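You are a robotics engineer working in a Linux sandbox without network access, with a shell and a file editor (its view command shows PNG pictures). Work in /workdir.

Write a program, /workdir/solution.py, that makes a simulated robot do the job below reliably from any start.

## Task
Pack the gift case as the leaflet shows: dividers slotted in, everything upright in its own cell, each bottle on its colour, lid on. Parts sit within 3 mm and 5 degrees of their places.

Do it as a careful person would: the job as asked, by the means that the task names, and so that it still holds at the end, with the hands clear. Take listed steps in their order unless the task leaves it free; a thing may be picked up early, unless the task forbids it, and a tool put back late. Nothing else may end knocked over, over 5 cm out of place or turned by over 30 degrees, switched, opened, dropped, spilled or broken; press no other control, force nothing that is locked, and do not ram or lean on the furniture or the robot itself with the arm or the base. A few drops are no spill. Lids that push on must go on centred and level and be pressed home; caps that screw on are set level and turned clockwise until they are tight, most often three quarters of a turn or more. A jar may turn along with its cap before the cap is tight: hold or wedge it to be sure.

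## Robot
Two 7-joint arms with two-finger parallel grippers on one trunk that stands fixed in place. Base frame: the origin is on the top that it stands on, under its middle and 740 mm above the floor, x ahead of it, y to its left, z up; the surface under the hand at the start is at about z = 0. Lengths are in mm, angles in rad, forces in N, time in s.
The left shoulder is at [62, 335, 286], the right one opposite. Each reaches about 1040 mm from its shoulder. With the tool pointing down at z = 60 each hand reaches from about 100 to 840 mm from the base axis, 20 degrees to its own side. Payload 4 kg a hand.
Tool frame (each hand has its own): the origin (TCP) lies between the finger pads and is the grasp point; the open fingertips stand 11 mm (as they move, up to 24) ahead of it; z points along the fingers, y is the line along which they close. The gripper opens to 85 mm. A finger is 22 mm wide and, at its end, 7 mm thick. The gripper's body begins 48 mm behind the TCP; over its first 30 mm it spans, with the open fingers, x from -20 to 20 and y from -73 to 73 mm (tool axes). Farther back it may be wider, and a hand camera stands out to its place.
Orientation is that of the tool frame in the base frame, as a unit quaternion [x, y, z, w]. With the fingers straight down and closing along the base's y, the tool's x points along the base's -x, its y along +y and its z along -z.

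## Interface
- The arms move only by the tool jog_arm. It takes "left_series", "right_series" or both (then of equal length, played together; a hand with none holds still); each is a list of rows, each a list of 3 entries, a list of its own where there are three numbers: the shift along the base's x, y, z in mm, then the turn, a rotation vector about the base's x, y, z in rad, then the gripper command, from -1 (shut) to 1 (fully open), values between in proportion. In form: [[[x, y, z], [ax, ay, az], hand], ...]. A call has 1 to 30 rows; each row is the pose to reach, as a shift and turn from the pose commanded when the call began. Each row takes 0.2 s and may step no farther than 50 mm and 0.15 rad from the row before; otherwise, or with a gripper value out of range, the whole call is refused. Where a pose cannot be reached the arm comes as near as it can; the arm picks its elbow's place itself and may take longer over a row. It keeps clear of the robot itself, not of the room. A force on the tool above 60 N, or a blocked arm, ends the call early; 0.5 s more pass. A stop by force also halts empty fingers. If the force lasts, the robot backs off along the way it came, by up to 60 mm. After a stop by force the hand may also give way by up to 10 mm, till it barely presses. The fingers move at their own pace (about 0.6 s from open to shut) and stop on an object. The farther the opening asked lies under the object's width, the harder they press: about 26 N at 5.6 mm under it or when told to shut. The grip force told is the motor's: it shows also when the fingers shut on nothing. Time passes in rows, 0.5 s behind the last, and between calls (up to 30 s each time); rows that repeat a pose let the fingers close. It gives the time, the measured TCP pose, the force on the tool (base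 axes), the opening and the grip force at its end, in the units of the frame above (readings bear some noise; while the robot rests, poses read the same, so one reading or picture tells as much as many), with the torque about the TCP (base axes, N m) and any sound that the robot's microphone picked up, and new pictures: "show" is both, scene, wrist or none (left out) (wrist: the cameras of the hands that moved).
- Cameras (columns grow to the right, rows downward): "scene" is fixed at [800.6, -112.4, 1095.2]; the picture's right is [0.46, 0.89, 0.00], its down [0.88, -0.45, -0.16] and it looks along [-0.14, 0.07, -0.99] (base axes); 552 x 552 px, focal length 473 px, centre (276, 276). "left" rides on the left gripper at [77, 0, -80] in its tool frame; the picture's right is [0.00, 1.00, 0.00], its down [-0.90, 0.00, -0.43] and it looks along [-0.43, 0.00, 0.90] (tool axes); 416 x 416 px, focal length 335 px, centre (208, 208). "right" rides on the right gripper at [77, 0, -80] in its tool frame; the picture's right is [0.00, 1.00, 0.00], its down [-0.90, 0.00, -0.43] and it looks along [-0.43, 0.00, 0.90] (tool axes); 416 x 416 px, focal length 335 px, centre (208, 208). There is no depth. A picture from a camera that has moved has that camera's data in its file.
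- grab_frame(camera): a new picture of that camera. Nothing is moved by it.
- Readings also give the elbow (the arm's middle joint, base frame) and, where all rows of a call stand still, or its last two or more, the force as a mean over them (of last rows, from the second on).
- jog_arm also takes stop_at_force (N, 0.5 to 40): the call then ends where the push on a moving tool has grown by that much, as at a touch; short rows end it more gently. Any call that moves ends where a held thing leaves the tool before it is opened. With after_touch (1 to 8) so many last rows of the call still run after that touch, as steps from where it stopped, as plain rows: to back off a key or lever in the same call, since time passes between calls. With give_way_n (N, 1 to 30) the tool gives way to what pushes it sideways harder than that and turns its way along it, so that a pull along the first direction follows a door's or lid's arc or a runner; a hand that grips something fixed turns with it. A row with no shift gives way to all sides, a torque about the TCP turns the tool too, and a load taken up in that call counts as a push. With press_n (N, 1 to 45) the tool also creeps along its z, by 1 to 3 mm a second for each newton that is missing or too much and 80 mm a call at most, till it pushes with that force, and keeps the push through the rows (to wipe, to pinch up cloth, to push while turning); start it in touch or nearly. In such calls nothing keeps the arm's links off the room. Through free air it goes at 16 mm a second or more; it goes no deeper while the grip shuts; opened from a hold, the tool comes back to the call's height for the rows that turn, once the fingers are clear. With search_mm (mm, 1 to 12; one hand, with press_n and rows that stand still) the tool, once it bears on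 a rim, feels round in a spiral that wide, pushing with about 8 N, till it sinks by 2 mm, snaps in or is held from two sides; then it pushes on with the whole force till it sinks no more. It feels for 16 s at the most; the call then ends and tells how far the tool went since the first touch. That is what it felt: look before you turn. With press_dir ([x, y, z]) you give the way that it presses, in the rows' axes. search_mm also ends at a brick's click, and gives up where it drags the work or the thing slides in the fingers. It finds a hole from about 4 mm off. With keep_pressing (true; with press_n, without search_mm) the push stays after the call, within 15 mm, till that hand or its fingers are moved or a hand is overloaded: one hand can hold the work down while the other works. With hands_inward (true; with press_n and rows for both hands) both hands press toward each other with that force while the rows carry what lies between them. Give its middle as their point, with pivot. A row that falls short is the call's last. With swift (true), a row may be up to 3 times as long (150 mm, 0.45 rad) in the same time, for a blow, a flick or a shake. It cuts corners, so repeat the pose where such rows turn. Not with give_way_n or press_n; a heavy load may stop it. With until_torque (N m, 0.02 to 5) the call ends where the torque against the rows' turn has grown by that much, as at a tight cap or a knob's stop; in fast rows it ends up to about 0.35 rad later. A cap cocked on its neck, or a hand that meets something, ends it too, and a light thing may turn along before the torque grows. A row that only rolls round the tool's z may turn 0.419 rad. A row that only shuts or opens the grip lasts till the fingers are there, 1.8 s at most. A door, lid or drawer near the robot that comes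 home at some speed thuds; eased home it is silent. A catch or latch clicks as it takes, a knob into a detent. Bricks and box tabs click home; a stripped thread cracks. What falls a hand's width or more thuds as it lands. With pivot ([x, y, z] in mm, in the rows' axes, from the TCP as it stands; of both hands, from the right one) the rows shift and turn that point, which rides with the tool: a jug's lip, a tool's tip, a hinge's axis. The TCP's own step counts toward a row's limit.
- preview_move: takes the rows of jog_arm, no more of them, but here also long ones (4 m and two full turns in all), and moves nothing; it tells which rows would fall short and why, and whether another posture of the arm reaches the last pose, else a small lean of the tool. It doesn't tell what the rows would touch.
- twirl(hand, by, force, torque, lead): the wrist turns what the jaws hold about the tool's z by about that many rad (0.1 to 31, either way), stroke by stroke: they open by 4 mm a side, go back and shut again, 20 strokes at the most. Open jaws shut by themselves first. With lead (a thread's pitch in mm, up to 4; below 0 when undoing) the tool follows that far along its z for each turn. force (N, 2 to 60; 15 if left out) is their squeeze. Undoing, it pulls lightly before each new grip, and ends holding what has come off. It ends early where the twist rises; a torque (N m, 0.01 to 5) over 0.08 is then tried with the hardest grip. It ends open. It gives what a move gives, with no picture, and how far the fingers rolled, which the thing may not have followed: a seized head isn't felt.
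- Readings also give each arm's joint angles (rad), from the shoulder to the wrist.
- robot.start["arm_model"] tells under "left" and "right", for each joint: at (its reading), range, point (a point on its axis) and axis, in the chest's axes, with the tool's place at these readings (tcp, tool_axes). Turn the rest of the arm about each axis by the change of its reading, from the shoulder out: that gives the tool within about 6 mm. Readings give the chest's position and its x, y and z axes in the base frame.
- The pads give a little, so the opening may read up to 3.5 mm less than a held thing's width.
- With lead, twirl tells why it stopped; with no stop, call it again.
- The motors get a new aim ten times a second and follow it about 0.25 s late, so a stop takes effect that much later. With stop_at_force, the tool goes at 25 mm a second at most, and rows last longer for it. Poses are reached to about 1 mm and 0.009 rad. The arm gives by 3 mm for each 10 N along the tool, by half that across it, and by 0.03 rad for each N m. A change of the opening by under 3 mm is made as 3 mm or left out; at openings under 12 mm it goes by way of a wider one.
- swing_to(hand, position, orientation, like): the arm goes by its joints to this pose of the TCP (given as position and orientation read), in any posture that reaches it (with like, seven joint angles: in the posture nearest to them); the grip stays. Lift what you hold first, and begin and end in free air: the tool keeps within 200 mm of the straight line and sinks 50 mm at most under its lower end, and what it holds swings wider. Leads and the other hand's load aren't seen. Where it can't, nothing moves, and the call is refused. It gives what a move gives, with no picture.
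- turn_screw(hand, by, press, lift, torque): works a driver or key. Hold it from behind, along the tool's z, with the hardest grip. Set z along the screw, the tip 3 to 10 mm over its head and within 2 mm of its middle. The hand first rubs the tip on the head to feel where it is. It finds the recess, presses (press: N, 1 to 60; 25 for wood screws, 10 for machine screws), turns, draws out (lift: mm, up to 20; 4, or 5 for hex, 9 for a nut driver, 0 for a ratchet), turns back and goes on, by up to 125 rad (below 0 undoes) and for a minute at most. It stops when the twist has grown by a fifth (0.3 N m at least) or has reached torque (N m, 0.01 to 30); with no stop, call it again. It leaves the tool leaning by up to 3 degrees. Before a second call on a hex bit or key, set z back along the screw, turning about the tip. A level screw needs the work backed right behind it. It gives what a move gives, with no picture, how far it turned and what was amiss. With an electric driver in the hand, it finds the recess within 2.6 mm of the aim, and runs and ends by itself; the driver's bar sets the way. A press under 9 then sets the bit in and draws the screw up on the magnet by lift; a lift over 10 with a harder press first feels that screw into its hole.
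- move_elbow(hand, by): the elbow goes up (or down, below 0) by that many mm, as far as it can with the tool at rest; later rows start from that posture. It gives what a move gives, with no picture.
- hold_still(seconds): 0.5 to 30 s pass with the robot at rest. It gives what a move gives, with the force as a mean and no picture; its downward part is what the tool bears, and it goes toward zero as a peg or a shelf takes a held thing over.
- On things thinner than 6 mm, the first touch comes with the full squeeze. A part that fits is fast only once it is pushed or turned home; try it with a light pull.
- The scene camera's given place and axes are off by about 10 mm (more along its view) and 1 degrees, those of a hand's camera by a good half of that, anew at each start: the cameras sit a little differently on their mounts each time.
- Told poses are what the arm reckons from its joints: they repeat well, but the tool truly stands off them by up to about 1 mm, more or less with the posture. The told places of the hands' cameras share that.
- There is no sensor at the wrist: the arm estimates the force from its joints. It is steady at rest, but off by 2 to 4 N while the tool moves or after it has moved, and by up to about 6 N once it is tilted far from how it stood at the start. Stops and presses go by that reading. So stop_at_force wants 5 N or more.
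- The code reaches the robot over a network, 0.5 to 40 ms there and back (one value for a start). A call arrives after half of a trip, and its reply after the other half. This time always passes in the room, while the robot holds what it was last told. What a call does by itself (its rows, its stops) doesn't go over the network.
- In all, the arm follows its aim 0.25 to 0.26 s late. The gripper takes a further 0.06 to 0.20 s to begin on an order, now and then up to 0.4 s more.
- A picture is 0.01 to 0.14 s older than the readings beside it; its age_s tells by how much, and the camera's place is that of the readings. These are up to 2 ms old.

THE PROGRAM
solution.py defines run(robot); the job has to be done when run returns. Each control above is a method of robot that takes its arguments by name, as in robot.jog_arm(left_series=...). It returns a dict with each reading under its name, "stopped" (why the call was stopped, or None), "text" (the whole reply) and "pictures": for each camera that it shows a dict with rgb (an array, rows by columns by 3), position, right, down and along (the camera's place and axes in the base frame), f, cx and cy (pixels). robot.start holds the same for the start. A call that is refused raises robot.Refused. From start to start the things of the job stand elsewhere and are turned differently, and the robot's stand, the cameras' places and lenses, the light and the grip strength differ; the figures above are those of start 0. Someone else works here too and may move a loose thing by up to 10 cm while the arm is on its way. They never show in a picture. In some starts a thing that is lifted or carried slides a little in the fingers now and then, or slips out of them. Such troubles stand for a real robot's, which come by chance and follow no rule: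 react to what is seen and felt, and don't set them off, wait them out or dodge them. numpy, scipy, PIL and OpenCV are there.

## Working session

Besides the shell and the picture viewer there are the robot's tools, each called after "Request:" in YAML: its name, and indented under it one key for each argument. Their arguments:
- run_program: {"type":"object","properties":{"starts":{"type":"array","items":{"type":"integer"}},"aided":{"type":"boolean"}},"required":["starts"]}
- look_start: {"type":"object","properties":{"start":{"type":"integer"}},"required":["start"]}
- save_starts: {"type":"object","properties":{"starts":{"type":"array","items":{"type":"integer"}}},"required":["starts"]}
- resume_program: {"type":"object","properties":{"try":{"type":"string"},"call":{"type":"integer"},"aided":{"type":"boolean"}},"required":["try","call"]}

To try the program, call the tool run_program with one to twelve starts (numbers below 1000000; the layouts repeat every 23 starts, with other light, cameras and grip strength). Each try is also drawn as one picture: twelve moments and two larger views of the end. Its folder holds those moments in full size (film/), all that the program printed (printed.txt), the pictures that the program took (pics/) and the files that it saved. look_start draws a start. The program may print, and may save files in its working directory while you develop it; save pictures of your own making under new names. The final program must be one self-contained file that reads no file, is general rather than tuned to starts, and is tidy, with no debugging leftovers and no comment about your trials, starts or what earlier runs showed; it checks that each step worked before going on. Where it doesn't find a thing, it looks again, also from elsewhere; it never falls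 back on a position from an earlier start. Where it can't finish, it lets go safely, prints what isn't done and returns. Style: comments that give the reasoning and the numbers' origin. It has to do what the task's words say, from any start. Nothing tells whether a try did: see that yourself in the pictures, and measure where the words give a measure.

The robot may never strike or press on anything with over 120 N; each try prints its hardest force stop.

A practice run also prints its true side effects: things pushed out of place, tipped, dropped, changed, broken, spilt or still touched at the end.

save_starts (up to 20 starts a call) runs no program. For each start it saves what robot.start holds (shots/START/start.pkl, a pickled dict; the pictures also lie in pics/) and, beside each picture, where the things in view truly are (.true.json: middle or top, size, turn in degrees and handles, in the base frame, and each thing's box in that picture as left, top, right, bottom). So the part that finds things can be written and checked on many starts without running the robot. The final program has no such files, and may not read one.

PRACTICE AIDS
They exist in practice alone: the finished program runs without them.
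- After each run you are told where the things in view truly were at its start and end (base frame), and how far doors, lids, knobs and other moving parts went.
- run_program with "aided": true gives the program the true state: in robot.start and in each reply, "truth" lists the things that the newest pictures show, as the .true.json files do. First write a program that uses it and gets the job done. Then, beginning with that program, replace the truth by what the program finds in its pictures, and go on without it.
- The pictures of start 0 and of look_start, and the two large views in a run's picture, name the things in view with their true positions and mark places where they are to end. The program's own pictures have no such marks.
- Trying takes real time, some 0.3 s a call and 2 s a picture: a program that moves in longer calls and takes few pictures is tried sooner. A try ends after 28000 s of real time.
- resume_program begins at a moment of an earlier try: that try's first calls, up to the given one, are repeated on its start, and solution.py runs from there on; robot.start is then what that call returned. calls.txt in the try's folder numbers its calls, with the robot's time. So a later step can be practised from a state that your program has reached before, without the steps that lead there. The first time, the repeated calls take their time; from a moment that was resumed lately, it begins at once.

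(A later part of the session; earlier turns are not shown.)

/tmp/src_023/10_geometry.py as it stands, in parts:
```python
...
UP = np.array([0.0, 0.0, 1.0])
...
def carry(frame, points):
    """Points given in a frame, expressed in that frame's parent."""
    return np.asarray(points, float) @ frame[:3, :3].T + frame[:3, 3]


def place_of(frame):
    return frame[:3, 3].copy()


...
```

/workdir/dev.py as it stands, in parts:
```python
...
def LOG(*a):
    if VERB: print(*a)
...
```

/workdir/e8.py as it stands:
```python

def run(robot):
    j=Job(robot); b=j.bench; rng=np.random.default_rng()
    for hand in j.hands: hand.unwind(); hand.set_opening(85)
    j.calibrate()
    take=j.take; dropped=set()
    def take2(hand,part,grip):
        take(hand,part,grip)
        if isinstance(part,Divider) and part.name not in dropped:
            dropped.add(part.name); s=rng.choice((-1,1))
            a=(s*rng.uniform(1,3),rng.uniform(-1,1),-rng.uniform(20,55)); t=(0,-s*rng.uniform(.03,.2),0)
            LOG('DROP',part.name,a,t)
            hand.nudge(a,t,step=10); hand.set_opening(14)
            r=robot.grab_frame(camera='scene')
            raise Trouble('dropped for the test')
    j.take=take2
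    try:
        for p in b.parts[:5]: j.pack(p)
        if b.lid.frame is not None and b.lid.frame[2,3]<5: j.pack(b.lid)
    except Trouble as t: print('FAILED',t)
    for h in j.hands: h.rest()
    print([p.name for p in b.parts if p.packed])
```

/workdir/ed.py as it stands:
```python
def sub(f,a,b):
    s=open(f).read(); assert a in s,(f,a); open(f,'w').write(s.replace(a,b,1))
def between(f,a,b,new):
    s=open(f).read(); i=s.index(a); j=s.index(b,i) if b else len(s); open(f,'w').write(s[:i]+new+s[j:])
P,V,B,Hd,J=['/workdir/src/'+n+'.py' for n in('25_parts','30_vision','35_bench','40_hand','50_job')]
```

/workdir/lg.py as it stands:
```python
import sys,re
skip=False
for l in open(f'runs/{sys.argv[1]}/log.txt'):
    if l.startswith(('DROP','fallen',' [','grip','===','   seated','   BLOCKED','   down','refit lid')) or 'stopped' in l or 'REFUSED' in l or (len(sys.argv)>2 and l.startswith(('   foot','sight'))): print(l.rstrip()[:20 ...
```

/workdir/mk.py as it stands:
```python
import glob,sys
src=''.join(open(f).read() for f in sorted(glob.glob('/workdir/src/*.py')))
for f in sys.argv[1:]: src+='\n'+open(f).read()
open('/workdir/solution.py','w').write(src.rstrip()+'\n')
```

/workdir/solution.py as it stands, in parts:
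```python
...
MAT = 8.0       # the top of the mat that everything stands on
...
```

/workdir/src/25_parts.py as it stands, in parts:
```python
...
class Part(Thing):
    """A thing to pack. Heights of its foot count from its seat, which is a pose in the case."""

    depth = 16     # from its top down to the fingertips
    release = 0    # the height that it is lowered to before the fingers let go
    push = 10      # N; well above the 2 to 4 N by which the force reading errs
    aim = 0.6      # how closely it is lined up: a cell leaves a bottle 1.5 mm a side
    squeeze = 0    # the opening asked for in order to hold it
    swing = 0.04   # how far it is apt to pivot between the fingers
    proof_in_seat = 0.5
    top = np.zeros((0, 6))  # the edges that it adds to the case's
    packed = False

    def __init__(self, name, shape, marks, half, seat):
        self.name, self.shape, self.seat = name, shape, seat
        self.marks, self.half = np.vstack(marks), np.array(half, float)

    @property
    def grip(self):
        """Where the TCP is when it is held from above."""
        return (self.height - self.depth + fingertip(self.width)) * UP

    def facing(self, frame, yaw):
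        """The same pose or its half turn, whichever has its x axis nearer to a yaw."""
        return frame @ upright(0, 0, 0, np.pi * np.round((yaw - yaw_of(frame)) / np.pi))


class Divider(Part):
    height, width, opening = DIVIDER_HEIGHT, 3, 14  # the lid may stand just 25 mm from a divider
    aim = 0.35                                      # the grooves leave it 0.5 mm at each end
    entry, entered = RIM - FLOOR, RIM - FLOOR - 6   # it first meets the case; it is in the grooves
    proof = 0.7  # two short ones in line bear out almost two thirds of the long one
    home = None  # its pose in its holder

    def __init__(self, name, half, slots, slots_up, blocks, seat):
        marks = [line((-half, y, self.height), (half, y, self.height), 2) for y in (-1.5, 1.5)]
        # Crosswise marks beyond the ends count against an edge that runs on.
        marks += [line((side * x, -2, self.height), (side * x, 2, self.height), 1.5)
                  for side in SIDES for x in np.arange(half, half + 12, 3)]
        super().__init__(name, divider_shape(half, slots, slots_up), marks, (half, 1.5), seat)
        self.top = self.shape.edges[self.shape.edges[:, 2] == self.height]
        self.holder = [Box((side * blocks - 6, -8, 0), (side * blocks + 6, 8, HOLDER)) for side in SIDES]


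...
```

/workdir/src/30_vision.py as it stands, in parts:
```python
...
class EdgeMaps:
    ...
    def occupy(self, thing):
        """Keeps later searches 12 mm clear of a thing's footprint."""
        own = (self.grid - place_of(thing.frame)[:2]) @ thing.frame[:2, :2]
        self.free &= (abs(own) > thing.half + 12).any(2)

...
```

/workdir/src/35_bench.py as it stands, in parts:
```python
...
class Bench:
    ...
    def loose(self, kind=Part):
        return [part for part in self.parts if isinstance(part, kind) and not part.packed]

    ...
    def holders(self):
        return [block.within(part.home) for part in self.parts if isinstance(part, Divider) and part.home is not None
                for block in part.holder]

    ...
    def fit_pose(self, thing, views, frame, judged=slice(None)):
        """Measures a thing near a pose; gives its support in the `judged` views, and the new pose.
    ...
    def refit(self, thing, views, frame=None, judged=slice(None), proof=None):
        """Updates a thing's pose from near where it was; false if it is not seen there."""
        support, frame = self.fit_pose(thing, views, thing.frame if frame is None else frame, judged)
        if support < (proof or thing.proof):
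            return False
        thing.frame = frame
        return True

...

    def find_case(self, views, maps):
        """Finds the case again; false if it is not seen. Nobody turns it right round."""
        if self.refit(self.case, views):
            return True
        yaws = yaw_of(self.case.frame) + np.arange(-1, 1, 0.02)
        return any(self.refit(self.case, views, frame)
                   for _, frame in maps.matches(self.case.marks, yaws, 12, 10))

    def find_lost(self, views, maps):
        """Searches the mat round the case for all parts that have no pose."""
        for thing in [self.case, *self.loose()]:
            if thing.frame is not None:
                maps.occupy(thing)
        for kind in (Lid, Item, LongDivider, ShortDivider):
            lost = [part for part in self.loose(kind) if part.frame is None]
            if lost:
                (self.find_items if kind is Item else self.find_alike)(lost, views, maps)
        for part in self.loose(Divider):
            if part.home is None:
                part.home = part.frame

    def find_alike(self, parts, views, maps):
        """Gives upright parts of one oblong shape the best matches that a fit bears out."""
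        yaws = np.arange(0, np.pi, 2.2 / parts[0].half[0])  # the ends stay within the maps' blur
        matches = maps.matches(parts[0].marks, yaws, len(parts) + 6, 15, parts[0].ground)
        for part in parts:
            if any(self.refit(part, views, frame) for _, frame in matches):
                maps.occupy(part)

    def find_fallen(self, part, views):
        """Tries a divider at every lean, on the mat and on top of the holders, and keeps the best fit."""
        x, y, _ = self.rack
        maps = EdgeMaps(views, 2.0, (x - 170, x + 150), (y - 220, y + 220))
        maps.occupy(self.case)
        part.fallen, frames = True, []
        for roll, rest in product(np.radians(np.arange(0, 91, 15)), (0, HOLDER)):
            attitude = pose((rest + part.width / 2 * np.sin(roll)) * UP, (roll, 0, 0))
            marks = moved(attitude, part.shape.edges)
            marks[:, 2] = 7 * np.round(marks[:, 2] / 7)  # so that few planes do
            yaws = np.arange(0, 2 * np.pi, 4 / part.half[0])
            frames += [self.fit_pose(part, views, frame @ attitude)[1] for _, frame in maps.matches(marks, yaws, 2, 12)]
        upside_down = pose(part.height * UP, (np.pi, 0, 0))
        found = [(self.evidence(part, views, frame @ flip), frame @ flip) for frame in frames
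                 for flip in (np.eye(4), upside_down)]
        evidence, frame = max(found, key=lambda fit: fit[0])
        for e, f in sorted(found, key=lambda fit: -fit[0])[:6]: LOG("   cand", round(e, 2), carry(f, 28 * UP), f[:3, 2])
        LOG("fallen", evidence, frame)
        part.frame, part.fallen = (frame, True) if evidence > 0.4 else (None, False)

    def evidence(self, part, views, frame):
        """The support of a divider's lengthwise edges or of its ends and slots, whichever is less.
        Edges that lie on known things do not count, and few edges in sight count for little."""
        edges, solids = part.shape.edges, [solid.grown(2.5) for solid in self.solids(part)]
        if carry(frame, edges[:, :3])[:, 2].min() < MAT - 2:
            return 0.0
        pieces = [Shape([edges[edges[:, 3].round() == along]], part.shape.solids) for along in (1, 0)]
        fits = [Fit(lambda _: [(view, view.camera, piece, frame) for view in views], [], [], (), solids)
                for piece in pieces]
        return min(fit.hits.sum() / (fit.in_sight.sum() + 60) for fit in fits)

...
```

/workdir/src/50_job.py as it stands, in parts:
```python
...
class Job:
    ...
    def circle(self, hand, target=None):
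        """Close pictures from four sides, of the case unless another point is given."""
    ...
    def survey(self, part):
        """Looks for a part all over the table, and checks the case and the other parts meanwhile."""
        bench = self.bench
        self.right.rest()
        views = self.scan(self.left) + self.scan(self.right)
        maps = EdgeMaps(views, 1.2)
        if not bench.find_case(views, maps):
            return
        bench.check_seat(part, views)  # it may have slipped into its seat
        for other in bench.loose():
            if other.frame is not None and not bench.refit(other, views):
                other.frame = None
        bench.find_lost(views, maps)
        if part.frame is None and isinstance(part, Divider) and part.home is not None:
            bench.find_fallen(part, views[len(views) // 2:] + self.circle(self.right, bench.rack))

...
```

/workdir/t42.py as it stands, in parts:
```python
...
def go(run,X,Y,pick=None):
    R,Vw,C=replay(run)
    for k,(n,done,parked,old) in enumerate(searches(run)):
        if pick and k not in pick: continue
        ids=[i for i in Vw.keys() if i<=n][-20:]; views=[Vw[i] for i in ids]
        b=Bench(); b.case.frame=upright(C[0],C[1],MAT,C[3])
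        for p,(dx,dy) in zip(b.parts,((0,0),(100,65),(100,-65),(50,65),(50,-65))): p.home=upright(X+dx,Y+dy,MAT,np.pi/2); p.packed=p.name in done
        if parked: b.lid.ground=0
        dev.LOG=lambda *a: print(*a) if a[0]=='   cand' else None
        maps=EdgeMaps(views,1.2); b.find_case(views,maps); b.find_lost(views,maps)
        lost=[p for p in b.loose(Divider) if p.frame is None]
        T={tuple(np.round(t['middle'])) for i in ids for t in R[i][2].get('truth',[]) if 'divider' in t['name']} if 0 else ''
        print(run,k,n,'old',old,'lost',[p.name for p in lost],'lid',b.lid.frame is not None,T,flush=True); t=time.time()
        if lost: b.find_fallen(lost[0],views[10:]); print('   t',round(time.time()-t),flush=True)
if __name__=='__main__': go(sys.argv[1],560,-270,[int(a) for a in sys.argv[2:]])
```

```bash
cd /workdir && python - <<'E'
from ed import *
sub(P,"    proof = 0.7  # two short ones in line bear out almost two thirds of the long one\n","")
between(B,"    def find_lost","    def find_alike",'''    def find_lost(self, views, maps):
        """Searches the mat round the case for the parts that have no pose, large ones first.
        A divider that has left its holder may lie anyhow, and is left to `find_dropped`."""
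        for thing in [self.case, *self.loose()]:
            if thing.frame is not None:
                maps.occupy(thing)
        for kind in (Lid, Item, LongDivider, ShortDivider):
            lost = [part for part in self.loose(kind) if part.frame is None and part.home is None]
            if lost:
                (self.find_items if kind is Item else self.find_alike)(lost, views, maps)
        for part in self.loose(Divider):
            if part.home is None:
                part.home = part.frame

''')
sub(P,"    home = None  # its pose in its holder\n","")
sub(P,"    packed = False\n","    home = None    # a divider's pose in its holder\n    packed = False\n")
between(B,"    def find_fallen","        x, y, _ = self.rack",'''    def find_dropped(self, part, views):
        """A divider mostly drops back into its holder. Otherwise it is tried at every lean, on the
        mat and on top of the holders."""
        part.fallen = False
        _, part.frame = self.fit_pose(part, views, part.home)
        if self.evidence(part, views, part.frame) > 0.65:
            return
''')
sub(B,"        return min(fit.hits.sum() / (fit.in_sight.sum() + 60) for fit in fits)","        LOG('    ev', carry(frame, 28 * UP), frame[:3, 2], np.array([fit.hits.sum() / (fit.in_sight.sum() + 60) for fit in fits]))\n        return np.mean([fit.hits.sum() / (fit.in_sight.sum() + 60) for fit in fits])")
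between(J,"        if part.frame is None and isinstance(part, Divider)","    def find_case","""        if part.home is not None and part.frame is None:
            bench.find_dropped(part, views[len(views) // 2:] + self.circle(self.right, bench.rack))

""")
E
python - <<'E'
s=open('/workdir/t42.py').read()
s=s.replace("b.find_lost(views,maps)\n","""b.find_lost(views,maps)
        for p in b.loose(Divider): 
            if not b.refit(p,views,p.home,proof=.6) or np.linalg.norm(place_of(p.frame)-place_of(p.home))>3: p.frame=None
""").replace("b.find_fallen","b.find_dropped")
s=s.replace("dev.LOG=lambda *a: print(*a) if a[0]=='   cand' else None","EV=[]; dev.LOG=lambda *a: EV.append(a[1:]) if a[0]=='    ev' else None")
s=s.replace("print('   t',round(time.time()-t),flush=True)","print('   t',round(time.time()-t),'home',*EV[0]); seen=set(); [print('     ',*e,flush=True) for e in sorted(EV,key=lambda e:-e[2].sum()) if (k2:=(*(e[0]/8).round(),*(e[1]*1.5).round())) not in seen and not seen.add(k2) and len(seen)<5]")
open('/workdir/t42.py','w').write(s)
E
(python t42.py 024_start3 0 1 2 3 5 > /tmp/o3 2>&1 &  python t42.py 024_start2 > /tmp/o2 2>&1; wait) ; cat /tmp/o3 /tmp/o2
```

```text
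024_start3 0 171 old 0.83 lost ['long divider'] lid True 
   t 81 home [ 554.55 -265.47   36.  ] [0. 0. 1.] [0.38 0.23]
      [ 528.41 -268.64   36.07] [-0.85 -0.    0.52] [0.84 0.74]
      [ 527.43 -268.34   34.47] [-0.89 -0.    0.46] [0.84 0.62]
      [ 528.48 -268.95   36.59] [ 0.85  0.   -0.53] [0.83 0.38]
      [ 527.43 -268.34   34.47] [ 0.89  0.   -0.46] [0.83 0.37]
024_start3 1 229 old 0.54 lost ['long divider'] lid True 
   t 88 home [ 553.03 -270.71   36.  ] [0. 0. 1.] [0.35 0.21]
      [ 523.   -268.58    8.94] [-1.    0.   -0.01] [0.51 0.65]
      [ 522.88 -312.79    9.22] [-1.  0. -0.] [0.42 0.52]
      [ 703.76 -179.36   47.9 ] [0.22 0.01 0.98] [0.88 0.05]
      [ 703.76 -179.36   47.9 ] [-0.22 -0.01 -0.98] [0.88 0.03]
024_start3 2 271 old 0.60 lost ['long divider'] lid True 
   t 86 home [ 551.18 -267.22   36.  ] [0. 0. 1.] [0.17 0.24]
      [ 522.99 -268.73    9.  ] [-1.    0.   -0.01] [0.49 0.59]
      [ 522.78 -313.02    9.85] [-1.    0.01  0.  ] [0.44 0.55]
      [ 616.   -437.28   18.64] [ 0.   -1.    0.01] [0.6  0.37]
      [ 561.47 -410.57   49.93] [0.05 0.01 1.  ] [0.61 0.26]
024_start3 3 327 old 0.61 lost ['long divider'] lid True 
   t 89 home [ 549.71 -267.59   36.  ] [0. 0. 1.] [0.39 0.34]
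      [ 521.76 -268.3    10.94] [-1.   -0.   -0.08] [0.56 0.68]
      [ 521.76 -268.3    10.94] [1.   0.   0.08] [0.57 0.38]
      [ 694.18 -296.71   32.73] [-0.92 -0.   -0.4 ] [0.81 0.06]
      [ 693.88 -272.34   33.43] [-0.92  0.   -0.4 ] [0.82 0.03]
024_start3 5 429 old 0.56 lost ['long divider'] lid True 
   t 89 home [ 551.24 -269.41   36.  ] [0. 0. 1.] [0.2  0.27]
      [ 522.82 -268.46    9.83] [-1.    0.   -0.01] [0.47 0.66]
      [ 522.75 -312.8     9.45] [-1.    0.   -0.01] [0.42 0.59]
      [ 522.82 -268.46    9.83] [ 1.   -0.    0.01] [0.41 0.33]
      [ 756.48 -318.97   30.88] [0.93 0.   0.36] [0.6  0.12]
024_start2 0 127 old 0.91 lost ['long divider'] lid True 
   t 86 home [ 551.63 -271.35   36.  ] [0. 0. 1.] [0.34 0.23]
      [ 524.42 -269.36   31.86] [-0.83  0.    0.56] [0.84 0.89]
      [ 524.42 -269.36   31.86] [ 0.83 -0.   -0.56] [0.79 0.52]
      [ 526.37 -224.65   34.23] [-0.83  0.    0.56] [0.69 0.61]
      [ 520.71 -268.82   21.12] [-0.98  0.03  0.18] [0.79 0.34]
024_start2 1 188 old 0.98 lost ['long divider'] lid True 
   t 85 home [ 549.54 -269.47   36.  ] [0. 0. 1.] [0.23 0.15]
      [ 518.51 -267.95   10.2 ] [-1.    0.04  0.  ] [0.96 0.91]
      [ 518.51 -267.95   10.2 ] [ 1.   -0.04 -0.  ] [0.94 0.55]
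      [ 520.41 -223.19   10.03] [-1.    0.04  0.  ] [0.79 0.59]
      [ 519.03 -268.08   15.19] [-0.98  0.04  0.21] [0.76 0.55]
024_start2 2 299 old 0.89 lost ['short divider 1'] lid True 
   t 37 home [ 659.65 -204.13   36.  ] [0. 0. 1.] [0.21 0.14]
      [ 697.37 -205.03   10.06] [ 1.   -0.    0.03] [0.72 0.85]
      [ 697.37 -205.03   10.06] [-1.    0.   -0.03] [0.7  0.73]
      [ 663.86 -334.7    46.15] [-0.22 -0.    0.97] [0.79 0.2 ]
      [ 659.05 -335.47   43.7 ] [-0.03  0.    1.  ] [0.78 0.16]
024_start2 3 401 old 0.93 lost ['short divider 2'] lid True 
   t 37 home [ 662.61 -333.81   36.  ] [0. 0. 1.] [0.12 0.25]
      [ 664.08 -333.88   24.56] [-1.   -0.   -0.07] [0.84 0.8 ]
      [ 664.08 -333.88   24.56] [1.   0.   0.07] [0.83 0.68]
      [ 621.34 -336.67   49.47] [-0.46  0.02  0.89] [0.84 0.31]
      [ 621.34 -336.67   49.47] [ 0.46 -0.02 -0.89] [0.84 0.31]
024_start2 4 489 old 0.93 lost ['short divider 3', 'short divider 4'] lid True 
   t 41 home [ 609.99 -203.41   36.  ] [0. 0. 1.] [0.23 0.32]
      [ 634.74 -204.04   24.31] [ 1.   -0.    0.05] [0.74 0.86]
      [ 664.28 -333.77   23.95] [-1.   -0.   -0.06] [0.69 0.8 ]
      [ 634.74 -204.04   24.31] [-1.    0.   -0.05] [0.72 0.72]
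      [ 664.28 -333.77   23.95] [1.   0.   0.06] [0.69 0.66]
024_start2 5 576 old 0.89 lost ['short divider 4'] lid True 
   t 39 home [ 614.75 -321.25   36.  ] [0. 0. 1.] [0.39 0.16]
      [ 664.05 -333.52   23.87] [-1.   -0.   -0.04] [0.71 0.85]
      [ 664.05 -333.52   23.96] [1.   0.   0.05] [0.71 0.72]
      [ 666.41 -333.94   24.78] [0.8  0.01 0.6 ] [0.59 0.43]
      [ 629.05 -408.9    40.71] [-0.03  0.07  1.  ] [0.52 0.25]
```

```bash
cd /workdir && python - <<'E'
from ed import *
sub(B,"return np.mean([fit.hits.sum() / (fit.in_sight.sum() + 60) for fit in fits])","return np.sqrt(np.prod([fit.hits.sum() / (fit.in_sight.sum() + 60) for fit in fits]))")
sub(B,"evidence > 0.4 else","evidence > 0.5 else")
sub(B,"part.frame) > 0.65:","part.frame) > 0.6:")
sub(B,"of a divider's lengthwise edges or of its ends and slots, whichever is less.","of a divider's lengthwise edges and of its ends and slots, as a geometric mean.")
sub('e8.py',"b.lid.frame is not None and b.lid.frame[2,3]<5","b.lid.ground<MAT")
sub('lg.py',"'refit lid')","'refit lid','   cand','calibrate')")
E
python mk.py e8.py devwrap.py && python -m pyflakes solution.py 2>&1 | head
```

```text
python3.13: No module named pyflakes
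```

Request:
run_program:
  starts: [3,4,6,7]
  aided: true

```text
start 3: the program ran to its end; ended at 1431 s after 654 calls; force stops 0; side effects: none; picture: runs/025_start3/film.png
truly, at the start (base frame, mm): long divider middle [560.0, -270.0, 36.0], turned 90.0 degrees; short divider middle [660.0, -335.0, 36.0], turned 90.0 degrees; short divider middle [660.0, -205.0, 36.0], turned 90.0 degrees; short divider middle [610.0, -335.0, 36.0], turned 90.0 degrees; short divider middle [610.0, -205.0, 36.0], turned 90.0 degrees; cherry gift bottle middle [698.0, 293.0, 55.0], turned 174.0 degrees; ginger gift bottle middle [386.0, 97.0, 55.0], turned 57.0 degrees; lemon gift bottle middle [384.0, 299.0, 55.0], turned -67.0 degrees; mint gift bottle middle [461.0, 444.0, 55.0], turned -58.0 degrees; vanilla gift bottle middle [553.0, 374.0, 55.0], turned 85.0 degrees; cinnamon gift bottle middle [517.0, 183.0, 55.0], turned -126.0 degrees; elderberry gift bottle middle [610.0, 266.0, 55.0], turned 67.0 degrees; lavender gift bottle middle [412.0, -7.0, 55.0], turned 132.0 degrees; recipe tube middle [615.0, 409.0, 53.0], turned 20.0 degrees; bar measure middle [481.0, 338.0, 51.0], turned 147.0 degrees; gift case lid middle [450.0, -270.0, 56.0], turned 90.0 degrees
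truly, at the end (base frame, mm): long divider middle [525.0, 20.0, 42.0], turned -90.0 degrees; short divider middle [525.0, -47.0, 42.0], turned -180.0 degrees; short divider middle [661.0, -205.0, 36.0], turned 90.0 degrees; short divider middle [575.0, -209.0, 24.0], turned -81.0 degrees; short divider middle [641.0, -208.0, 30.0], turned 90.0 degrees; cherry gift bottle middle [698.0, 293.0, 55.0], turned 174.0 degrees; ginger gift bottle middle [386.0, 97.0, 55.0], turned 57.0 degrees; lemon gift bottle middle [384.0, 299.0, 55.0], turned -67.0 degrees; mint gift bottle middle [461.0, 444.0, 55.0], turned -58.0 degrees; vanilla gift bottle middle [553.0, 374.0, 55.0], turned 85.0 degrees; cinnamon gift bottle middle [517.0, 183.0, 55.0], turned -126.0 degrees; elderberry gift bottle middle [610.0, 266.0, 55.0], turned 67.0 degrees; lavender gift bottle middle [412.0, -7.0, 55.0], turned 132.0 degrees; recipe tube middle [615.0, 409.0, 53.0], turned 20.0 degrees; bar measure middle [481.0, 338.0, 51.0], turned 147.0 degrees; gift case lid middle [551.0, -482.0, 48.0], turned 0.0 degrees
Starting over with the long divider: dropped for the test.
Starting over with the short divider 1: dropped for the test.
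Starting over with the short divider 2: dropped for the test.
Starting over with the short divider 2: there is no way at the short divider 2.
Starting over with the short divider 2: it slipped out of the fingers.
Starting over with the short divider 2: there is no way at the short divider 2.
Starting over with the short divider 2: there is no way at the short divider 2.
Starting over with the short divider 2: there is no way at the short divider 2.
FAILED the short divider 2 could not be packed
['long divider', 'short divider 1']

start 4: the program ran to its end; ended at 1634 s after 699 calls; force stops 0; side effects: none; picture: runs/025_start4/film.png
truly, at the start (base frame, mm): long divider middle [560.0, -270.0, 36.0], turned 90.0 degrees; short divider middle [660.0, -335.0, 36.0], turned 90.0 degrees; short divider middle [660.0, -205.0, 36.0], turned 90.0 degrees; short divider middle [610.0, -335.0, 36.0], turned 90.0 degrees; short divider middle [610.0, -205.0, 36.0], turned 90.0 degrees; cherry gift bottle middle [545.0, 270.0, 55.0], turned 100.0 degrees; ginger gift bottle middle [628.0, 103.0, 55.0], turned 42.0 degrees; lemon gift bottle middle [403.0, 351.0, 55.0], turned 160.0 degrees; mint gift bottle middle [696.0, 429.0, 55.0], turned 19.0 degrees; vanilla gift bottle middle [493.0, 330.0, 55.0], turned 75.0 degrees; cinnamon gift bottle middle [656.0, 235.0, 55.0], turned -125.0 degrees; elderberry gift bottle middle [569.0, 327.0, 55.0], turned -175.0 degrees; lavender gift bottle middle [386.0, 52.0, 55.0], turned -147.0 degrees; recipe tube middle [611.0, 435.0, 53.0], turned -112.0 degrees; bar measure middle [636.0, 308.0, 51.0], turned -33.0 degrees; gift case lid middle [450.0, -270.0, 56.0], turned 90.0 degrees
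truly, at the end (base frame, mm): long divider middle [526.0, 20.0, 42.0], turned -90.0 degrees; short divider middle [526.0, -2.0, 42.0], turned -180.0 degrees; short divider middle [526.0, 43.0, 42.0], turned -180.0 degrees; short divider middle [526.0, -48.0, 42.0], turned -180.0 degrees; short divider middle [527.0, 88.0, 42.0], turned -180.0 degrees; cherry gift bottle middle [546.0, 270.0, 55.0], turned 100.0 degrees; ginger gift bottle middle [629.0, 103.0, 55.0], turned 43.0 degrees; lemon gift bottle middle [403.0, 351.0, 55.0], turned 160.0 degrees; mint gift bottle middle [696.0, 429.0, 55.0], turned 19.0 degrees; vanilla gift bottle middle [493.0, 330.0, 55.0], turned 75.0 degrees; cinnamon gift bottle middle [657.0, 235.0, 55.0], turned -125.0 degrees; elderberry gift bottle middle [569.0, 327.0, 55.0], turned -175.0 degrees; lavender gift bottle middle [387.0, 52.0, 55.0], turned -147.0 degrees; recipe tube middle [611.0, 435.0, 53.0], turned -112.0 degrees; bar measure middle [636.0, 308.0, 51.0], turned -33.0 degrees; gift case lid middle [451.0, -270.0, 56.0], turned 90.0 degrees
Starting over with the long divider: dropped for the test.
Starting over with the short divider 1: dropped for the test.
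Starting over with the short divider 2: dropped for the test.
Starting over with the short divider 3: dropped for the test.
Starting over with the short divider 3: the short divider 3 is not where it was last seen.
['long divider', 'short divider 1', 'short divider 2', 'short divider 3', 'short divider 4']

start 6: the program ran to its end; ended at 1783 s after 789 calls; force stops 0; side effects: none; picture: runs/025_start6/film.png
truly, at the start (base frame, mm): long divider middle [560.0, -370.0, 36.0], turned 90.0 degrees; short divider middle [660.0, -435.0, 36.0], turned 90.0 degrees; short divider middle [660.0, -305.0, 36.0], turned 90.0 degrees; short divider middle [610.0, -435.0, 36.0], turned 90.0 degrees; short divider middle [610.0, -305.0, 36.0], turned 90.0 degrees; cherry gift bottle middle [696.0, 235.0, 55.0], turned -12.0 degrees; ginger gift bottle middle [626.0, -47.0, 55.0], turned 9.0 degrees; lemon gift bottle middle [453.0, 260.0, 55.0], turned 20.0 degrees; mint gift bottle middle [646.0, 333.0, 55.0], turned 6.0 degrees; vanilla gift bottle middle [570.0, 215.0, 55.0], turned 161.0 degrees; cinnamon gift bottle middle [430.0, -30.0, 55.0], turned -101.0 degrees; elderberry gift bottle middle [635.0, 170.0, 55.0], turned 56.0 degrees; lavender gift bottle middle [391.0, 64.0, 55.0], turned -5.0 degrees; recipe tube middle [510.0, 334.0, 53.0], turned -107.0 degrees; bar measure middle [635.0, 240.0, 51.0], turned 90.0 degrees; gift case lid middle [450.0, -370.0, 56.0], turned 90.0 degrees
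truly, at the end (base frame, mm): cherry gift bottle middle [696.0, 235.0, 55.0], turned -12.0 degrees; ginger gift bottle middle [626.0, -47.0, 55.0], turned 9.0 degrees; lemon gift bottle middle [453.0, 260.0, 55.0], turned 20.0 degrees; mint gift bottle middle [646.0, 333.0, 55.0], turned 6.0 degrees; vanilla gift bottle middle [570.0, 215.0, 55.0], turned 161.0 degrees; cinnamon gift bottle middle [430.0, -30.0, 55.0], turned -101.0 degrees; elderberry gift bottle middle [635.0, 170.0, 55.0], turned 56.0 degrees; lavender gift bottle middle [391.0, 64.0, 55.0], turned -5.0 degrees; recipe tube middle [510.0, 334.0, 53.0], turned -107.0 degrees; bar measure middle [635.0, 240.0, 51.0], turned 90.0 degrees; gift case lid middle [525.0, -79.0, 84.0], turned 90.0 degrees; stapler arm middle [340.0, 558.0, 201.0], turned to -0.0 degrees (shut 0.0, open 9.0); tape dispenser middle [550.0, 550.0, 196.0], turned -90.0 degrees; stapler middle [340.0, 560.0, 176.0], turned -100.0 degrees; cheesecloth middle [270.0, -509.0, 28.0], its own corners [[286.0, -491.0, 9.0], [327.0, -401.0, 5.0], [294.0, -574.0, 30.0], [230.0, -657.0, 1.0]], 21% lying open; marker pen middle [100.0, 560.0, 169.0], turned -170.0 degrees
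truly, parts that move: stapler arm turns from 0 (shut) to 9 (open) degrees: -0 at the start, -0 to -0 on the way, -0 at the end
Starting over with the long divider: dropped for the test.
Starting over with the short divider 1: dropped for the test.
Starting over with the short divider 2: dropped for the test.
Starting over with the short divider 3: dropped for the test.
Starting over with the lid: it slipped out of the fingers.
['long divider', 'short divider 1', 'short divider 2', 'short divider 3', 'short divider 4', 'lid']

start 7: the program ran to its end; ended at 1326 s after 692 calls; force stops 0; side effects: none; picture: runs/025_start7/film.png
truly, at the start (base frame, mm): long divider middle [560.0, -220.0, 36.0], turned 90.0 degrees; short divider middle [660.0, -285.0, 36.0], turned 90.0 degrees; short divider middle [660.0, -155.0, 36.0], turned 90.0 degrees; short divider middle [610.0, -285.0, 36.0], turned 90.0 degrees; short divider middle [610.0, -155.0, 36.0], turned 90.0 degrees; cherry gift bottle middle [545.0, 320.0, 55.0], turned 100.0 degrees; ginger gift bottle middle [671.0, 53.0, 55.0], turned 120.0 degrees; lemon gift bottle middle [452.0, 362.0, 55.0], turned 71.0 degrees; mint gift bottle middle [474.0, 457.0, 55.0], turned 68.0 degrees; vanilla gift bottle middle [557.0, 401.0, 55.0], turned -102.0 degrees; cinnamon gift bottle middle [478.0, 296.0, 55.0], turned 17.0 degrees; elderberry gift bottle middle [696.0, 413.0, 55.0], turned -5.0 degrees; lavender gift bottle middle [652.0, 159.0, 55.0], turned -37.0 degrees; recipe tube middle [545.0, 460.0, 53.0], turned 90.0 degrees; bar measure middle [635.0, 390.0, 51.0], turned 90.0 degrees; gift case lid middle [420.0, -262.0, 56.0], turned -93.0 degrees
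truly, at the end (base frame, mm): long divider middle [525.0, 70.0, 42.0], turned 90.0 degrees; short divider middle [660.0, -285.0, 36.0], turned 90.0 degrees; short divider middle [617.0, -154.0, 36.0], turned 90.0 degrees; short divider middle [525.0, 2.0, 42.0], turned 180.0 degrees; short divider middle [610.0, -155.0, 36.0], turned 90.0 degrees; cherry gift bottle middle [545.0, 320.0, 55.0], turned 100.0 degrees; ginger gift bottle middle [671.0, 53.0, 55.0], turned 120.0 degrees; lemon gift bottle middle [452.0, 362.0, 55.0], turned 71.0 degrees; mint gift bottle middle [474.0, 457.0, 55.0], turned 68.0 degrees; vanilla gift bottle middle [557.0, 401.0, 55.0], turned -102.0 degrees; cinnamon gift bottle middle [478.0, 296.0, 55.0], turned 17.0 degrees; elderberry gift bottle middle [696.0, 413.0, 55.0], turned -5.0 degrees; lavender gift bottle middle [652.0, 159.0, 55.0], turned -37.0 degrees; recipe tube middle [545.0, 460.0, 53.0], turned 90.0 degrees; bar measure middle [635.0, 390.0, 51.0], turned 90.0 degrees; gift case lid middle [420.0, -262.0, 56.0], turned -93.0 degrees
Starting over with the long divider: dropped for the test.
Starting over with the short divider 1: dropped for the test.
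Starting over with the short divider 2: the short divider 2 is not where it was last seen.
Starting over with the short divider 2: the short divider 2 is not where it was last seen.
Starting over with the short divider 2: the short divider 2 is not where it was last seen.
Starting over with the short divider 2: the short divider 2 is not where it was last seen.
Starting over with the short divider 2: the short divider 2 is not where it was last seen.
Starting over with the short divider 2: the short divider 2 is not where it was last seen.
Starting over with the short divider 2: the short divider 2 is not where it was last seen.
FAILED the short divider 2 could not be packed
['long divider', 'short divider 1']
```

```bash
cd /workdir; for s in 7 3; do echo "#### $s"; python lg.py 025_start$s | grep -v "^ \[\|^refit lid" | awk '/cand/{c++; if(c>2) next} !/cand/{c=0} {print}' | cut -c1-170; done
```

```text
#### 7
calibrate left [524.75  70.45   8.26   1.57] [ 0.3  -4.5  -1.81] [-3.04  0.12 -9.79] 0.94 0.8201133144475921 [525.    70.     0.49  -3.14  -1.55]
calibrate right [525.29  69.67   8.27   1.57] [0.3  4.73 1.51] [-11.36  -3.1    2.76] 0.95 0.8716119828815977 [525.    68.99  -1.01   8.07   3.98]
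=== pack long divider
DROP long divider (np.float64(1.440941255444992), -0.6925248930034638, -28.14398036541013) (0, np.float64(-0.187487063622607), 0)
   cand 0.94 [ 564.25 -221.11   23.32] [-1.  0. -0.]
   cand 0.94 [ 564.25 -221.11   23.32] [-1.  0. -0.]
fallen 0.9415075169965661 [[   0.      0.     -1.    592.25]
=== pack long divider
grip -6.108780406661028 36 56.0 [  0.   -10.86  28.  ] 0.14895063444438839
   down [ 0.92 -0.46 -0.75]
   seated [ 1.04 -0.23  0.04] tilt 1
=== pack short divider 1
DROP short divider 1 (np.float64(-2.5036326115253806), 0.5638699008790984, -37.148928631693586) (0, np.float64(0.07099737107568449), 0)
   cand 0.82 [ 628.36 -155.11   30.01] [-0.66 -0.    0.76]
   cand 0.82 [ 628.36 -155.11   30.  ] [-0.66 -0.    0.76]
fallen 0.8246791459591447 [[  -0.      0.76   -0.66  646.71]
=== pack short divider 1
=== pack short divider 1
   down [ 0.56  0.1  16.8 ]
   seated [-0.77  0.07 -0.28] tilt 6
=== pack short divider 2
=== pack short divider 2
=== pack short divider 2
=== pack short divider 2
=== pack short divider 2
=== pack short divider 2
=== pack short divider 2
#### 3
calibrate left [525.06  19.92   8.31   1.57] [ -1.68   2.87 -13.22] [-1.74  2.3  -6.22] 0.93 0.8201133144475921 [525.47  19.99  -1.49   3.52 -11.64]
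calibrate right [525.17  20.21   7.96   1.57] [ 1.61 -2.74 -0.47] [-0.94 -1.21  3.98] 0.88 0.8800675675675675 [525.    20.     1.5   -1.34  -0.66]
=== pack long divider
DROP long divider (np.float64(-1.1420573358365302), -0.9459024348822627, -31.6864164856319) (0, np.float64(0.15407466294660954), 0)
   cand 0.72 [ 551.09 -270.53   35.37] [ 0.05 -0.    1.  ]
   cand 0.72 [ 551.07 -270.54   35.31] [ 0.05 -0.    1.  ]
fallen 0.7187254448398505 [[  -0.      1.      0.05  549.61]
=== pack long divider
grip -14.841228062829174 156 3 [ 0.    0.   63.98] 3.032320635001536
   down [ 0.32  0.36 -0.  ]
   seated [1.13 0.02 0.51] tilt 4
=== pack short divider 1
DROP short divider 1 (np.float64(1.7557692907309783), 0.2852907350891907, -44.9065586966386) (0, np.float64(-0.10176990127362673), 0)
   cand 0.71 [ 641.17 -207.94   30.27] [ 0.66 -0.01  0.75]
   cand 0.7 [ 641.17 -207.94   30.26] [ 0.66 -0.01  0.75]
fallen 0.7055676686865441 [[  -0.     -0.75    0.66  622.78]
=== pack short divider 1
=== pack short divider 1
   down [-1.26 -0.39 16.64]
   seated [-0.23 -0.74  0.08] tilt 8
=== pack short divider 2
DROP short divider 2 (np.float64(-2.8837500964363842), 0.5847568289166907, -24.018779992989593) (0, np.float64(0.17727612347157257), 0)
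   cand 0.67 [ 641.48 -207.93   29.45] [0.67 0.   0.74]
   cand 0.67 [ 641.47 -207.93   29.49] [0.67 0.   0.74]
fallen 0.6707117463247907 [[   0.     -0.74    0.67  622.72]
=== pack short divider 2
   cand 0.73 [ 641.54 -207.42   29.18] [ 0.67 -0.    0.74]
   cand 0.72 [ 641.28 -207.77   30.12] [ 0.66 -0.01  0.75]
fallen 0.7253514579173705 [[  -0.01   -0.74    0.67  622.76]
=== pack short divider 2
   cand 0.7 [ 606.93 -334.66   24.04] [1.   0.01 0.03]
   cand 0.69 [ 641.61 -208.     29.19] [0.67 0.   0.74]
fallen 0.6973034240440885 [[  -0.01   -0.03    1.    578.94]
=== pack short divider 2
grip -5.262039802596892 56 56.0 [13.5  17.36 28.  ] 1.6799160254452221
  #475 jog l 1043.6 18 [580.1, -194.4, 224.5] F [2.5, -2.2, -0.4] w 0.0  stopped in row 13 (left hand): the held thing left the tool; the commanded pose is now the heard:
   cand 0.69 [ 641.47 -207.81   29.26] [0.67 0.   0.74]
   cand 0.68 [ 641.45 -207.83   29.3 ] [0.67 0.   0.74]
fallen 0.6857239991798506 [[   0.     -0.74    0.67  622.63]
=== pack short divider 2
   cand 0.73 [ 641.72 -207.7    28.62] [0.68 0.   0.73]
   cand 0.69 [ 641.54 -207.91   29.23] [0.67 0.01 0.74]
fallen 0.7319682054588976 [[  -0.     -0.73    0.68  622.67]
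=== pack short divider 2
   cand 0.76 [ 641.39 -207.75   30.21] [ 0.66 -0.01  0.75]
   cand 0.75 [ 641.36 -207.76   30.4 ] [ 0.66 -0.01  0.75]
fallen 0.7551426996759966 [[  -0.     -0.75    0.66  622.77]
=== pack short divider 2
```

```bash
cd /workdir && for s in 4 6; do echo "#### $s"; python lg.py 025_start$s | grep -v "^ \[" | awk '/cand/{c++; if(c>1) next} !/cand/{c=0} {print}' | cut -c1-170; done
```

```text
#### 4
calibrate left [523.97  19.6    9.72   1.57] [ 4.79 -2.15 -0.69] [ 2.24 -6.58  7.73] 0.9 0.8271954674220963 [523.51  19.5    3.49  -3.15  -1.55]
calibrate right [524.81  19.42   8.37   1.57] [ 1.62 -0.13  9.37] [ 2.38  0.58 -8.99] 0.94 0.8741159830268741 [525.01  19.53   1.01  -1.3   12.75]
refit lid 1 [ 449.66 -270.44    8.  ] [-0.44  0.34  0.28  0.    0.    0.  ] 0.9 [273 218] 2568
=== pack long divider
DROP long divider (np.float64(2.1192605606499764), 0.024079990146901542, -23.039128813322385) (0, np.float64(-0.05959389230338174), 0)
refit lid 1 [ 449.57 -270.56    8.  ] [-0.12  0.09  0.33  0.    0.   -0.  ] 0.89 [309 198] 1927
   cand 0.87 [ 565.23 -269.48   50.14] [-0. -0.  1.]
fallen 0.8728929179511281 [[   0.      1.     -0.    565.26]
=== pack long divider
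grip -14.994538472964937 156 3 [ 0.    0.   63.98] 0.10430748293524607
   down [ 0.43 -0.23  0.39]
   seated [ 0.73 -0.43  0.1 ] tilt 6
=== pack short divider 1
DROP short divider 1 (np.float64(-2.834188510344036), -0.0002932722351138839, -37.41690697056982) (0, np.float64(0.1924805607018113), 0)
refit lid 1 [ 449.6  -270.52    8.  ] [ 0.05 -0.03  0.51  0.    0.   -0.  ] 0.89 [288 172] 1888
   cand 0.87 [ 655.69 -336.76   24.17] [ 1.   -0.    0.02]
fallen 0.8744764490404737 [[   0.     -0.02    1.    627.7 ]
=== pack short divider 1
=== pack short divider 1
   down [-0.05  0.37 16.1 ]
   seated [ 0.19  0.21 -0.35] tilt 1
=== pack short divider 2
DROP short divider 2 (np.float64(2.811204673164019), -0.8520322404542879, -41.14021510489084) (0, np.float64(-0.13708680282002636), 0)
refit lid 1 [ 449.64 -270.43    8.  ] [ 0.08 -0.04  0.44  0.    0.    0.  ] 0.87 [277 221] 1908
   cand 0.86 [ 655.74 -336.55   24.24] [ 1.   -0.01  0.02]
fallen 0.8618276457978693 [[  -0.01    0.02    1.    627.75]
=== pack short divider 2
grip -7.81295713903004 68 56.0 [  0.   -10.86  28.  ] 1.1849313608318772
   down [ 0.17 -0.64 16.46]
   seated [-0.71 -0.44 -0.42] tilt 5
=== pack short divider 3
DROP short divider 3 (np.float64(1.967403788852466), 0.9851283551406298, -40.68187684208026) (0, np.float64(-0.06007155073833885), 0)
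refit lid 1 [ 451.13 -270.75    8.  ] [-0.31 -1.49  0.36  0.    0.    0.  ] 0.89 [313 197] 1942
   cand 0.87 [ 636.91 -204.4    26.91] [-0.99 -0.01 -0.13]
fallen 0.8722688230660445 [[  -0.01    0.13   -0.99  664.68]
=== pack short divider 3
grip -7.993471836651631 48 56.0 [ 0.   -7.16 27.06] 0.2201717017996709
  #471 jog r 1066.6 13 [638.4, -204.4, 47.1] F [-1.8, 1.7, 6.2] w 65.5 {'stop_at_force': 6} stopped in row 10 (right hand): the force on the tool changed by as much as wa
refit lid 1 [ 451.12 -270.6     8.  ] [ 0.15  0.01  0.11  0.    0.   -0.  ] 0.92 [288 175] 2375
   cand 0.89 [ 639.33 -204.25   25.41] [-1.   -0.   -0.07]
fallen 0.892431019641442 [[   0.     -0.07   -1.    667.25]
=== pack short divider 3
grip -7.834290365589522 44 56.0 [ 0.    7.16 27.06] 3.260313857980545
   down [ 0.    0.13 16.95]
   seated [ 0.18 -0.46 -0.41] tilt 2
refit lid 1 [ 451.   -270.62    8.  ] [-0.02  0.12 -0.18  0.    0.    0.  ] 0.88 [278 224] 1982
   cand 0.87 [ 647.2  -222.61   21.44] [ 0.92 -0.03  0.39]
fallen 0.8663966455466513 [[   0.03   -0.39    0.92  621.37]
=== pack short divider 4
grip -5.4031929128186595 14 56.0 [18.    7.81 30.08] 7.769443057167098
  #678 jog r 1584.4 24 [526.6, 87.3, 119.4] F [-0.3, 0.0, 2.9] w 2.7 {'stop_at_force': 6} stopped in row 24 (right hand): the force on the tool changed by as much as was 
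   BLOCKED
   down [ 0.1   0.17 17.29]
   seated [-0.6  -0.23 -0.11] tilt 5
#### 6
calibrate left [524.74 -80.59   8.2    1.57] [ 0.84 -3.87 -3.72] [-4.4  -1.93  6.03] 0.93 0.8087818696883853 [525.   -81.     1.    -2.69  -1.33]
calibrate right [524.39 -80.16   8.06   1.57] [-3.37 -2.39 -4.99] [ 5.55  3.4  -4.41] 0.94 0.7960339943342776 [524.   -80.51  -2.    -4.04  -1.99]
refit lid 1 [ 449.53 -370.39    8.  ] [-0.39  0.47 -0.27  0.   -0.    0.  ] 0.93 [331 303] 2092
=== pack long divider
DROP long divider (np.float64(-1.291460233779473), -0.2818140092915149, -20.900692316875404) (0, np.float64(0.10399837387280071), 0)
refit lid 1 [ 449.21 -369.86    8.  ] [ 0.53  0.32 -1.1   0.    0.    0.  ] 0.78 [337 273] 1342
   cand 0.91 [ 527.82 -370.51   36.24] [-0.84 -0.    0.55]
fallen 0.9121514798523627 [[   0.      0.55   -0.84  551.23]
=== pack long divider
refit lid 1 [ 449.47 -370.01    8.  ] [-0.15 -0.26 -1.05 -0.   -0.   -0.  ] 1.0 [178] 178
refit lid 1 [ 449.4  -369.68    8.  ] [ 0.33  0.07 -1.34  0.   -0.   -0.  ] 0.98 [178 107] 285
refit lid 1 [ 549.84 -581.82    0.  ] [-0.3  -0.36 -0.34  0.   -0.    0.01] 0.91 [123 195] 782
   cand 0.92 [ 521.32 -369.87    9.49] [-1. -0.  0.]
fallen 0.9166745662878041 [[   0.      0.     -1.    549.32]
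=== pack long divider
grip -6.7360626461862765 110 56.0 [ 0.   15.36 28.  ] 0.26618385036898173
   down [-0.52  0.4   0.1 ]
   seated [ 0.11  0.4  -0.04] tilt 3
=== pack short divider 1
DROP short divider 1 (np.float64(-1.662900551506082), -0.37291008781226487, -30.82988575955994) (0, np.float64(0.057327032603994556), 0)
refit lid 2 [ 550.46 -581.72    0.  ] [-0.62 -0.1  -0.63 -0.    0.    0.  ] 0.63 [ 21 252] 491
   cand 0.8 [ 695.73 -435.24    9.24] [1.   0.   0.01]
fallen 0.7992236916010279 [[   0.      0.01    1.    667.73]
=== pack short divider 1
grip -6.721120092039836 8 56.0 [  0.   -15.36  28.  ] 0.5515656129478942
   down [ 0.1   0.15 16.68]
   seated [-0.44  0.52 -0.62] tilt 2
=== pack short divider 2
DROP short divider 2 (np.float64(-2.0728430319999003), 0.8140193921375216, -38.15740544673509) (0, np.float64(0.11278743960249771), 0)
refit lid 1 [ 550.3  -581.76    0.  ] [ 0.17  0.04 -0.87  0.    0.   -0.  ] 0.87 [ 19 174] 453
   cand 0.88 [ 573.14 -434.84   22.26] [-1.   -0.02  0.08]
fallen 0.8797256521253988 [[   0.04    0.08   -1.    601.04]
=== pack short divider 2
grip -6.962410053181471 32 56.0 [ 0.   10.86 28.  ] 13.338707100087666
   down [ 0.01  0.22 16.66]
   seated [-0.28  0.4  -0.24] tilt 5
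=== pack short divider 3
DROP short divider 3 (np.float64(-1.6736057130967805), -0.241358438599792, -37.606044782932415) (0, np.float64(0.15281657175284563), 0)
refit lid 1 [ 549.92 -581.88    0.  ] [ 0.38  0.12 -0.21  0.   -0.   -0.  ] 0.93 [ 88 198] 686
   cand 0.88 [ 655.27 -304.92   23.48] [1.   0.01 0.01]
fallen 0.8796414413424161 [[  -0.01   -0.01    1.    627.28]
=== pack short divider 3
=== pack short divider 3
   down [ 0.21 -0.03 15.97]
   seated [-0.28 -0.29 -0.62] tilt 5
refit lid 2 [ 550.35 -581.89    0.  ] [-0.43  0.02 -0.47 -0.    0.    0.  ] 0.65 [ 21 252] 491
   cand 0.86 [ 655.4  -304.85   23.23] [1.   0.01 0.02]
fallen 0.8636057922411792 [[  -0.01   -0.02    1.    627.41]
=== pack short divider 4
grip -7.821465044954186 46 56.0 [ 0.   10.86 28.  ] 1.0224423268492435
   down [-0.12  0.4  16.82]
   seated [-0.75  0.35 -0.23] tilt 5
=== pack lid
refit lid 1 [ 549.89 -581.38    0.  ] [ 0.46 -0.51 -0.78 -0.   -0.   -0.  ] 0.99 [181] 181
refit lid 1 [ 549.03 -581.34    0.  ] [ 0.86 -0.05 -1.58 -0.   -0.   -0.  ] 1.0 [183 108] 291
  #711 jog r 1633.6 8 [549.3, -581.1, 199.8] F [-1.4, 0.1, -0.4] w 0.0  stopped in row 6 (right hand): the held thing left the tool; the commanded pose is now the
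refit lid 2 [527.03 -80.31  36.  ] [ 0.18 -2.57 -0.72 -0.   -0.   -0.  ] 0.32 [80  0] 2641
refit lid 1 [ 550.47 -572.28    0.  ] [ 0.46 -0.29  0.07 -0.   -0.    0.01] 0.7 [ 72 187] 647
=== pack lid
refit lid 1 [ 549.78 -572.07    0.  ] [-0.69  0.23 -1.47  0.    0.   -0.  ] 0.98 [181] 181
refit lid 1 [ 549.48 -571.88    0.  ] [-0.3   0.19 -1.58  0.    0.    0.  ] 1.0 [182 108] 290
   down [ 0.71  0.09 -1.58]
   seated [ 0.36  0.49 -1.39] tilt 1
```

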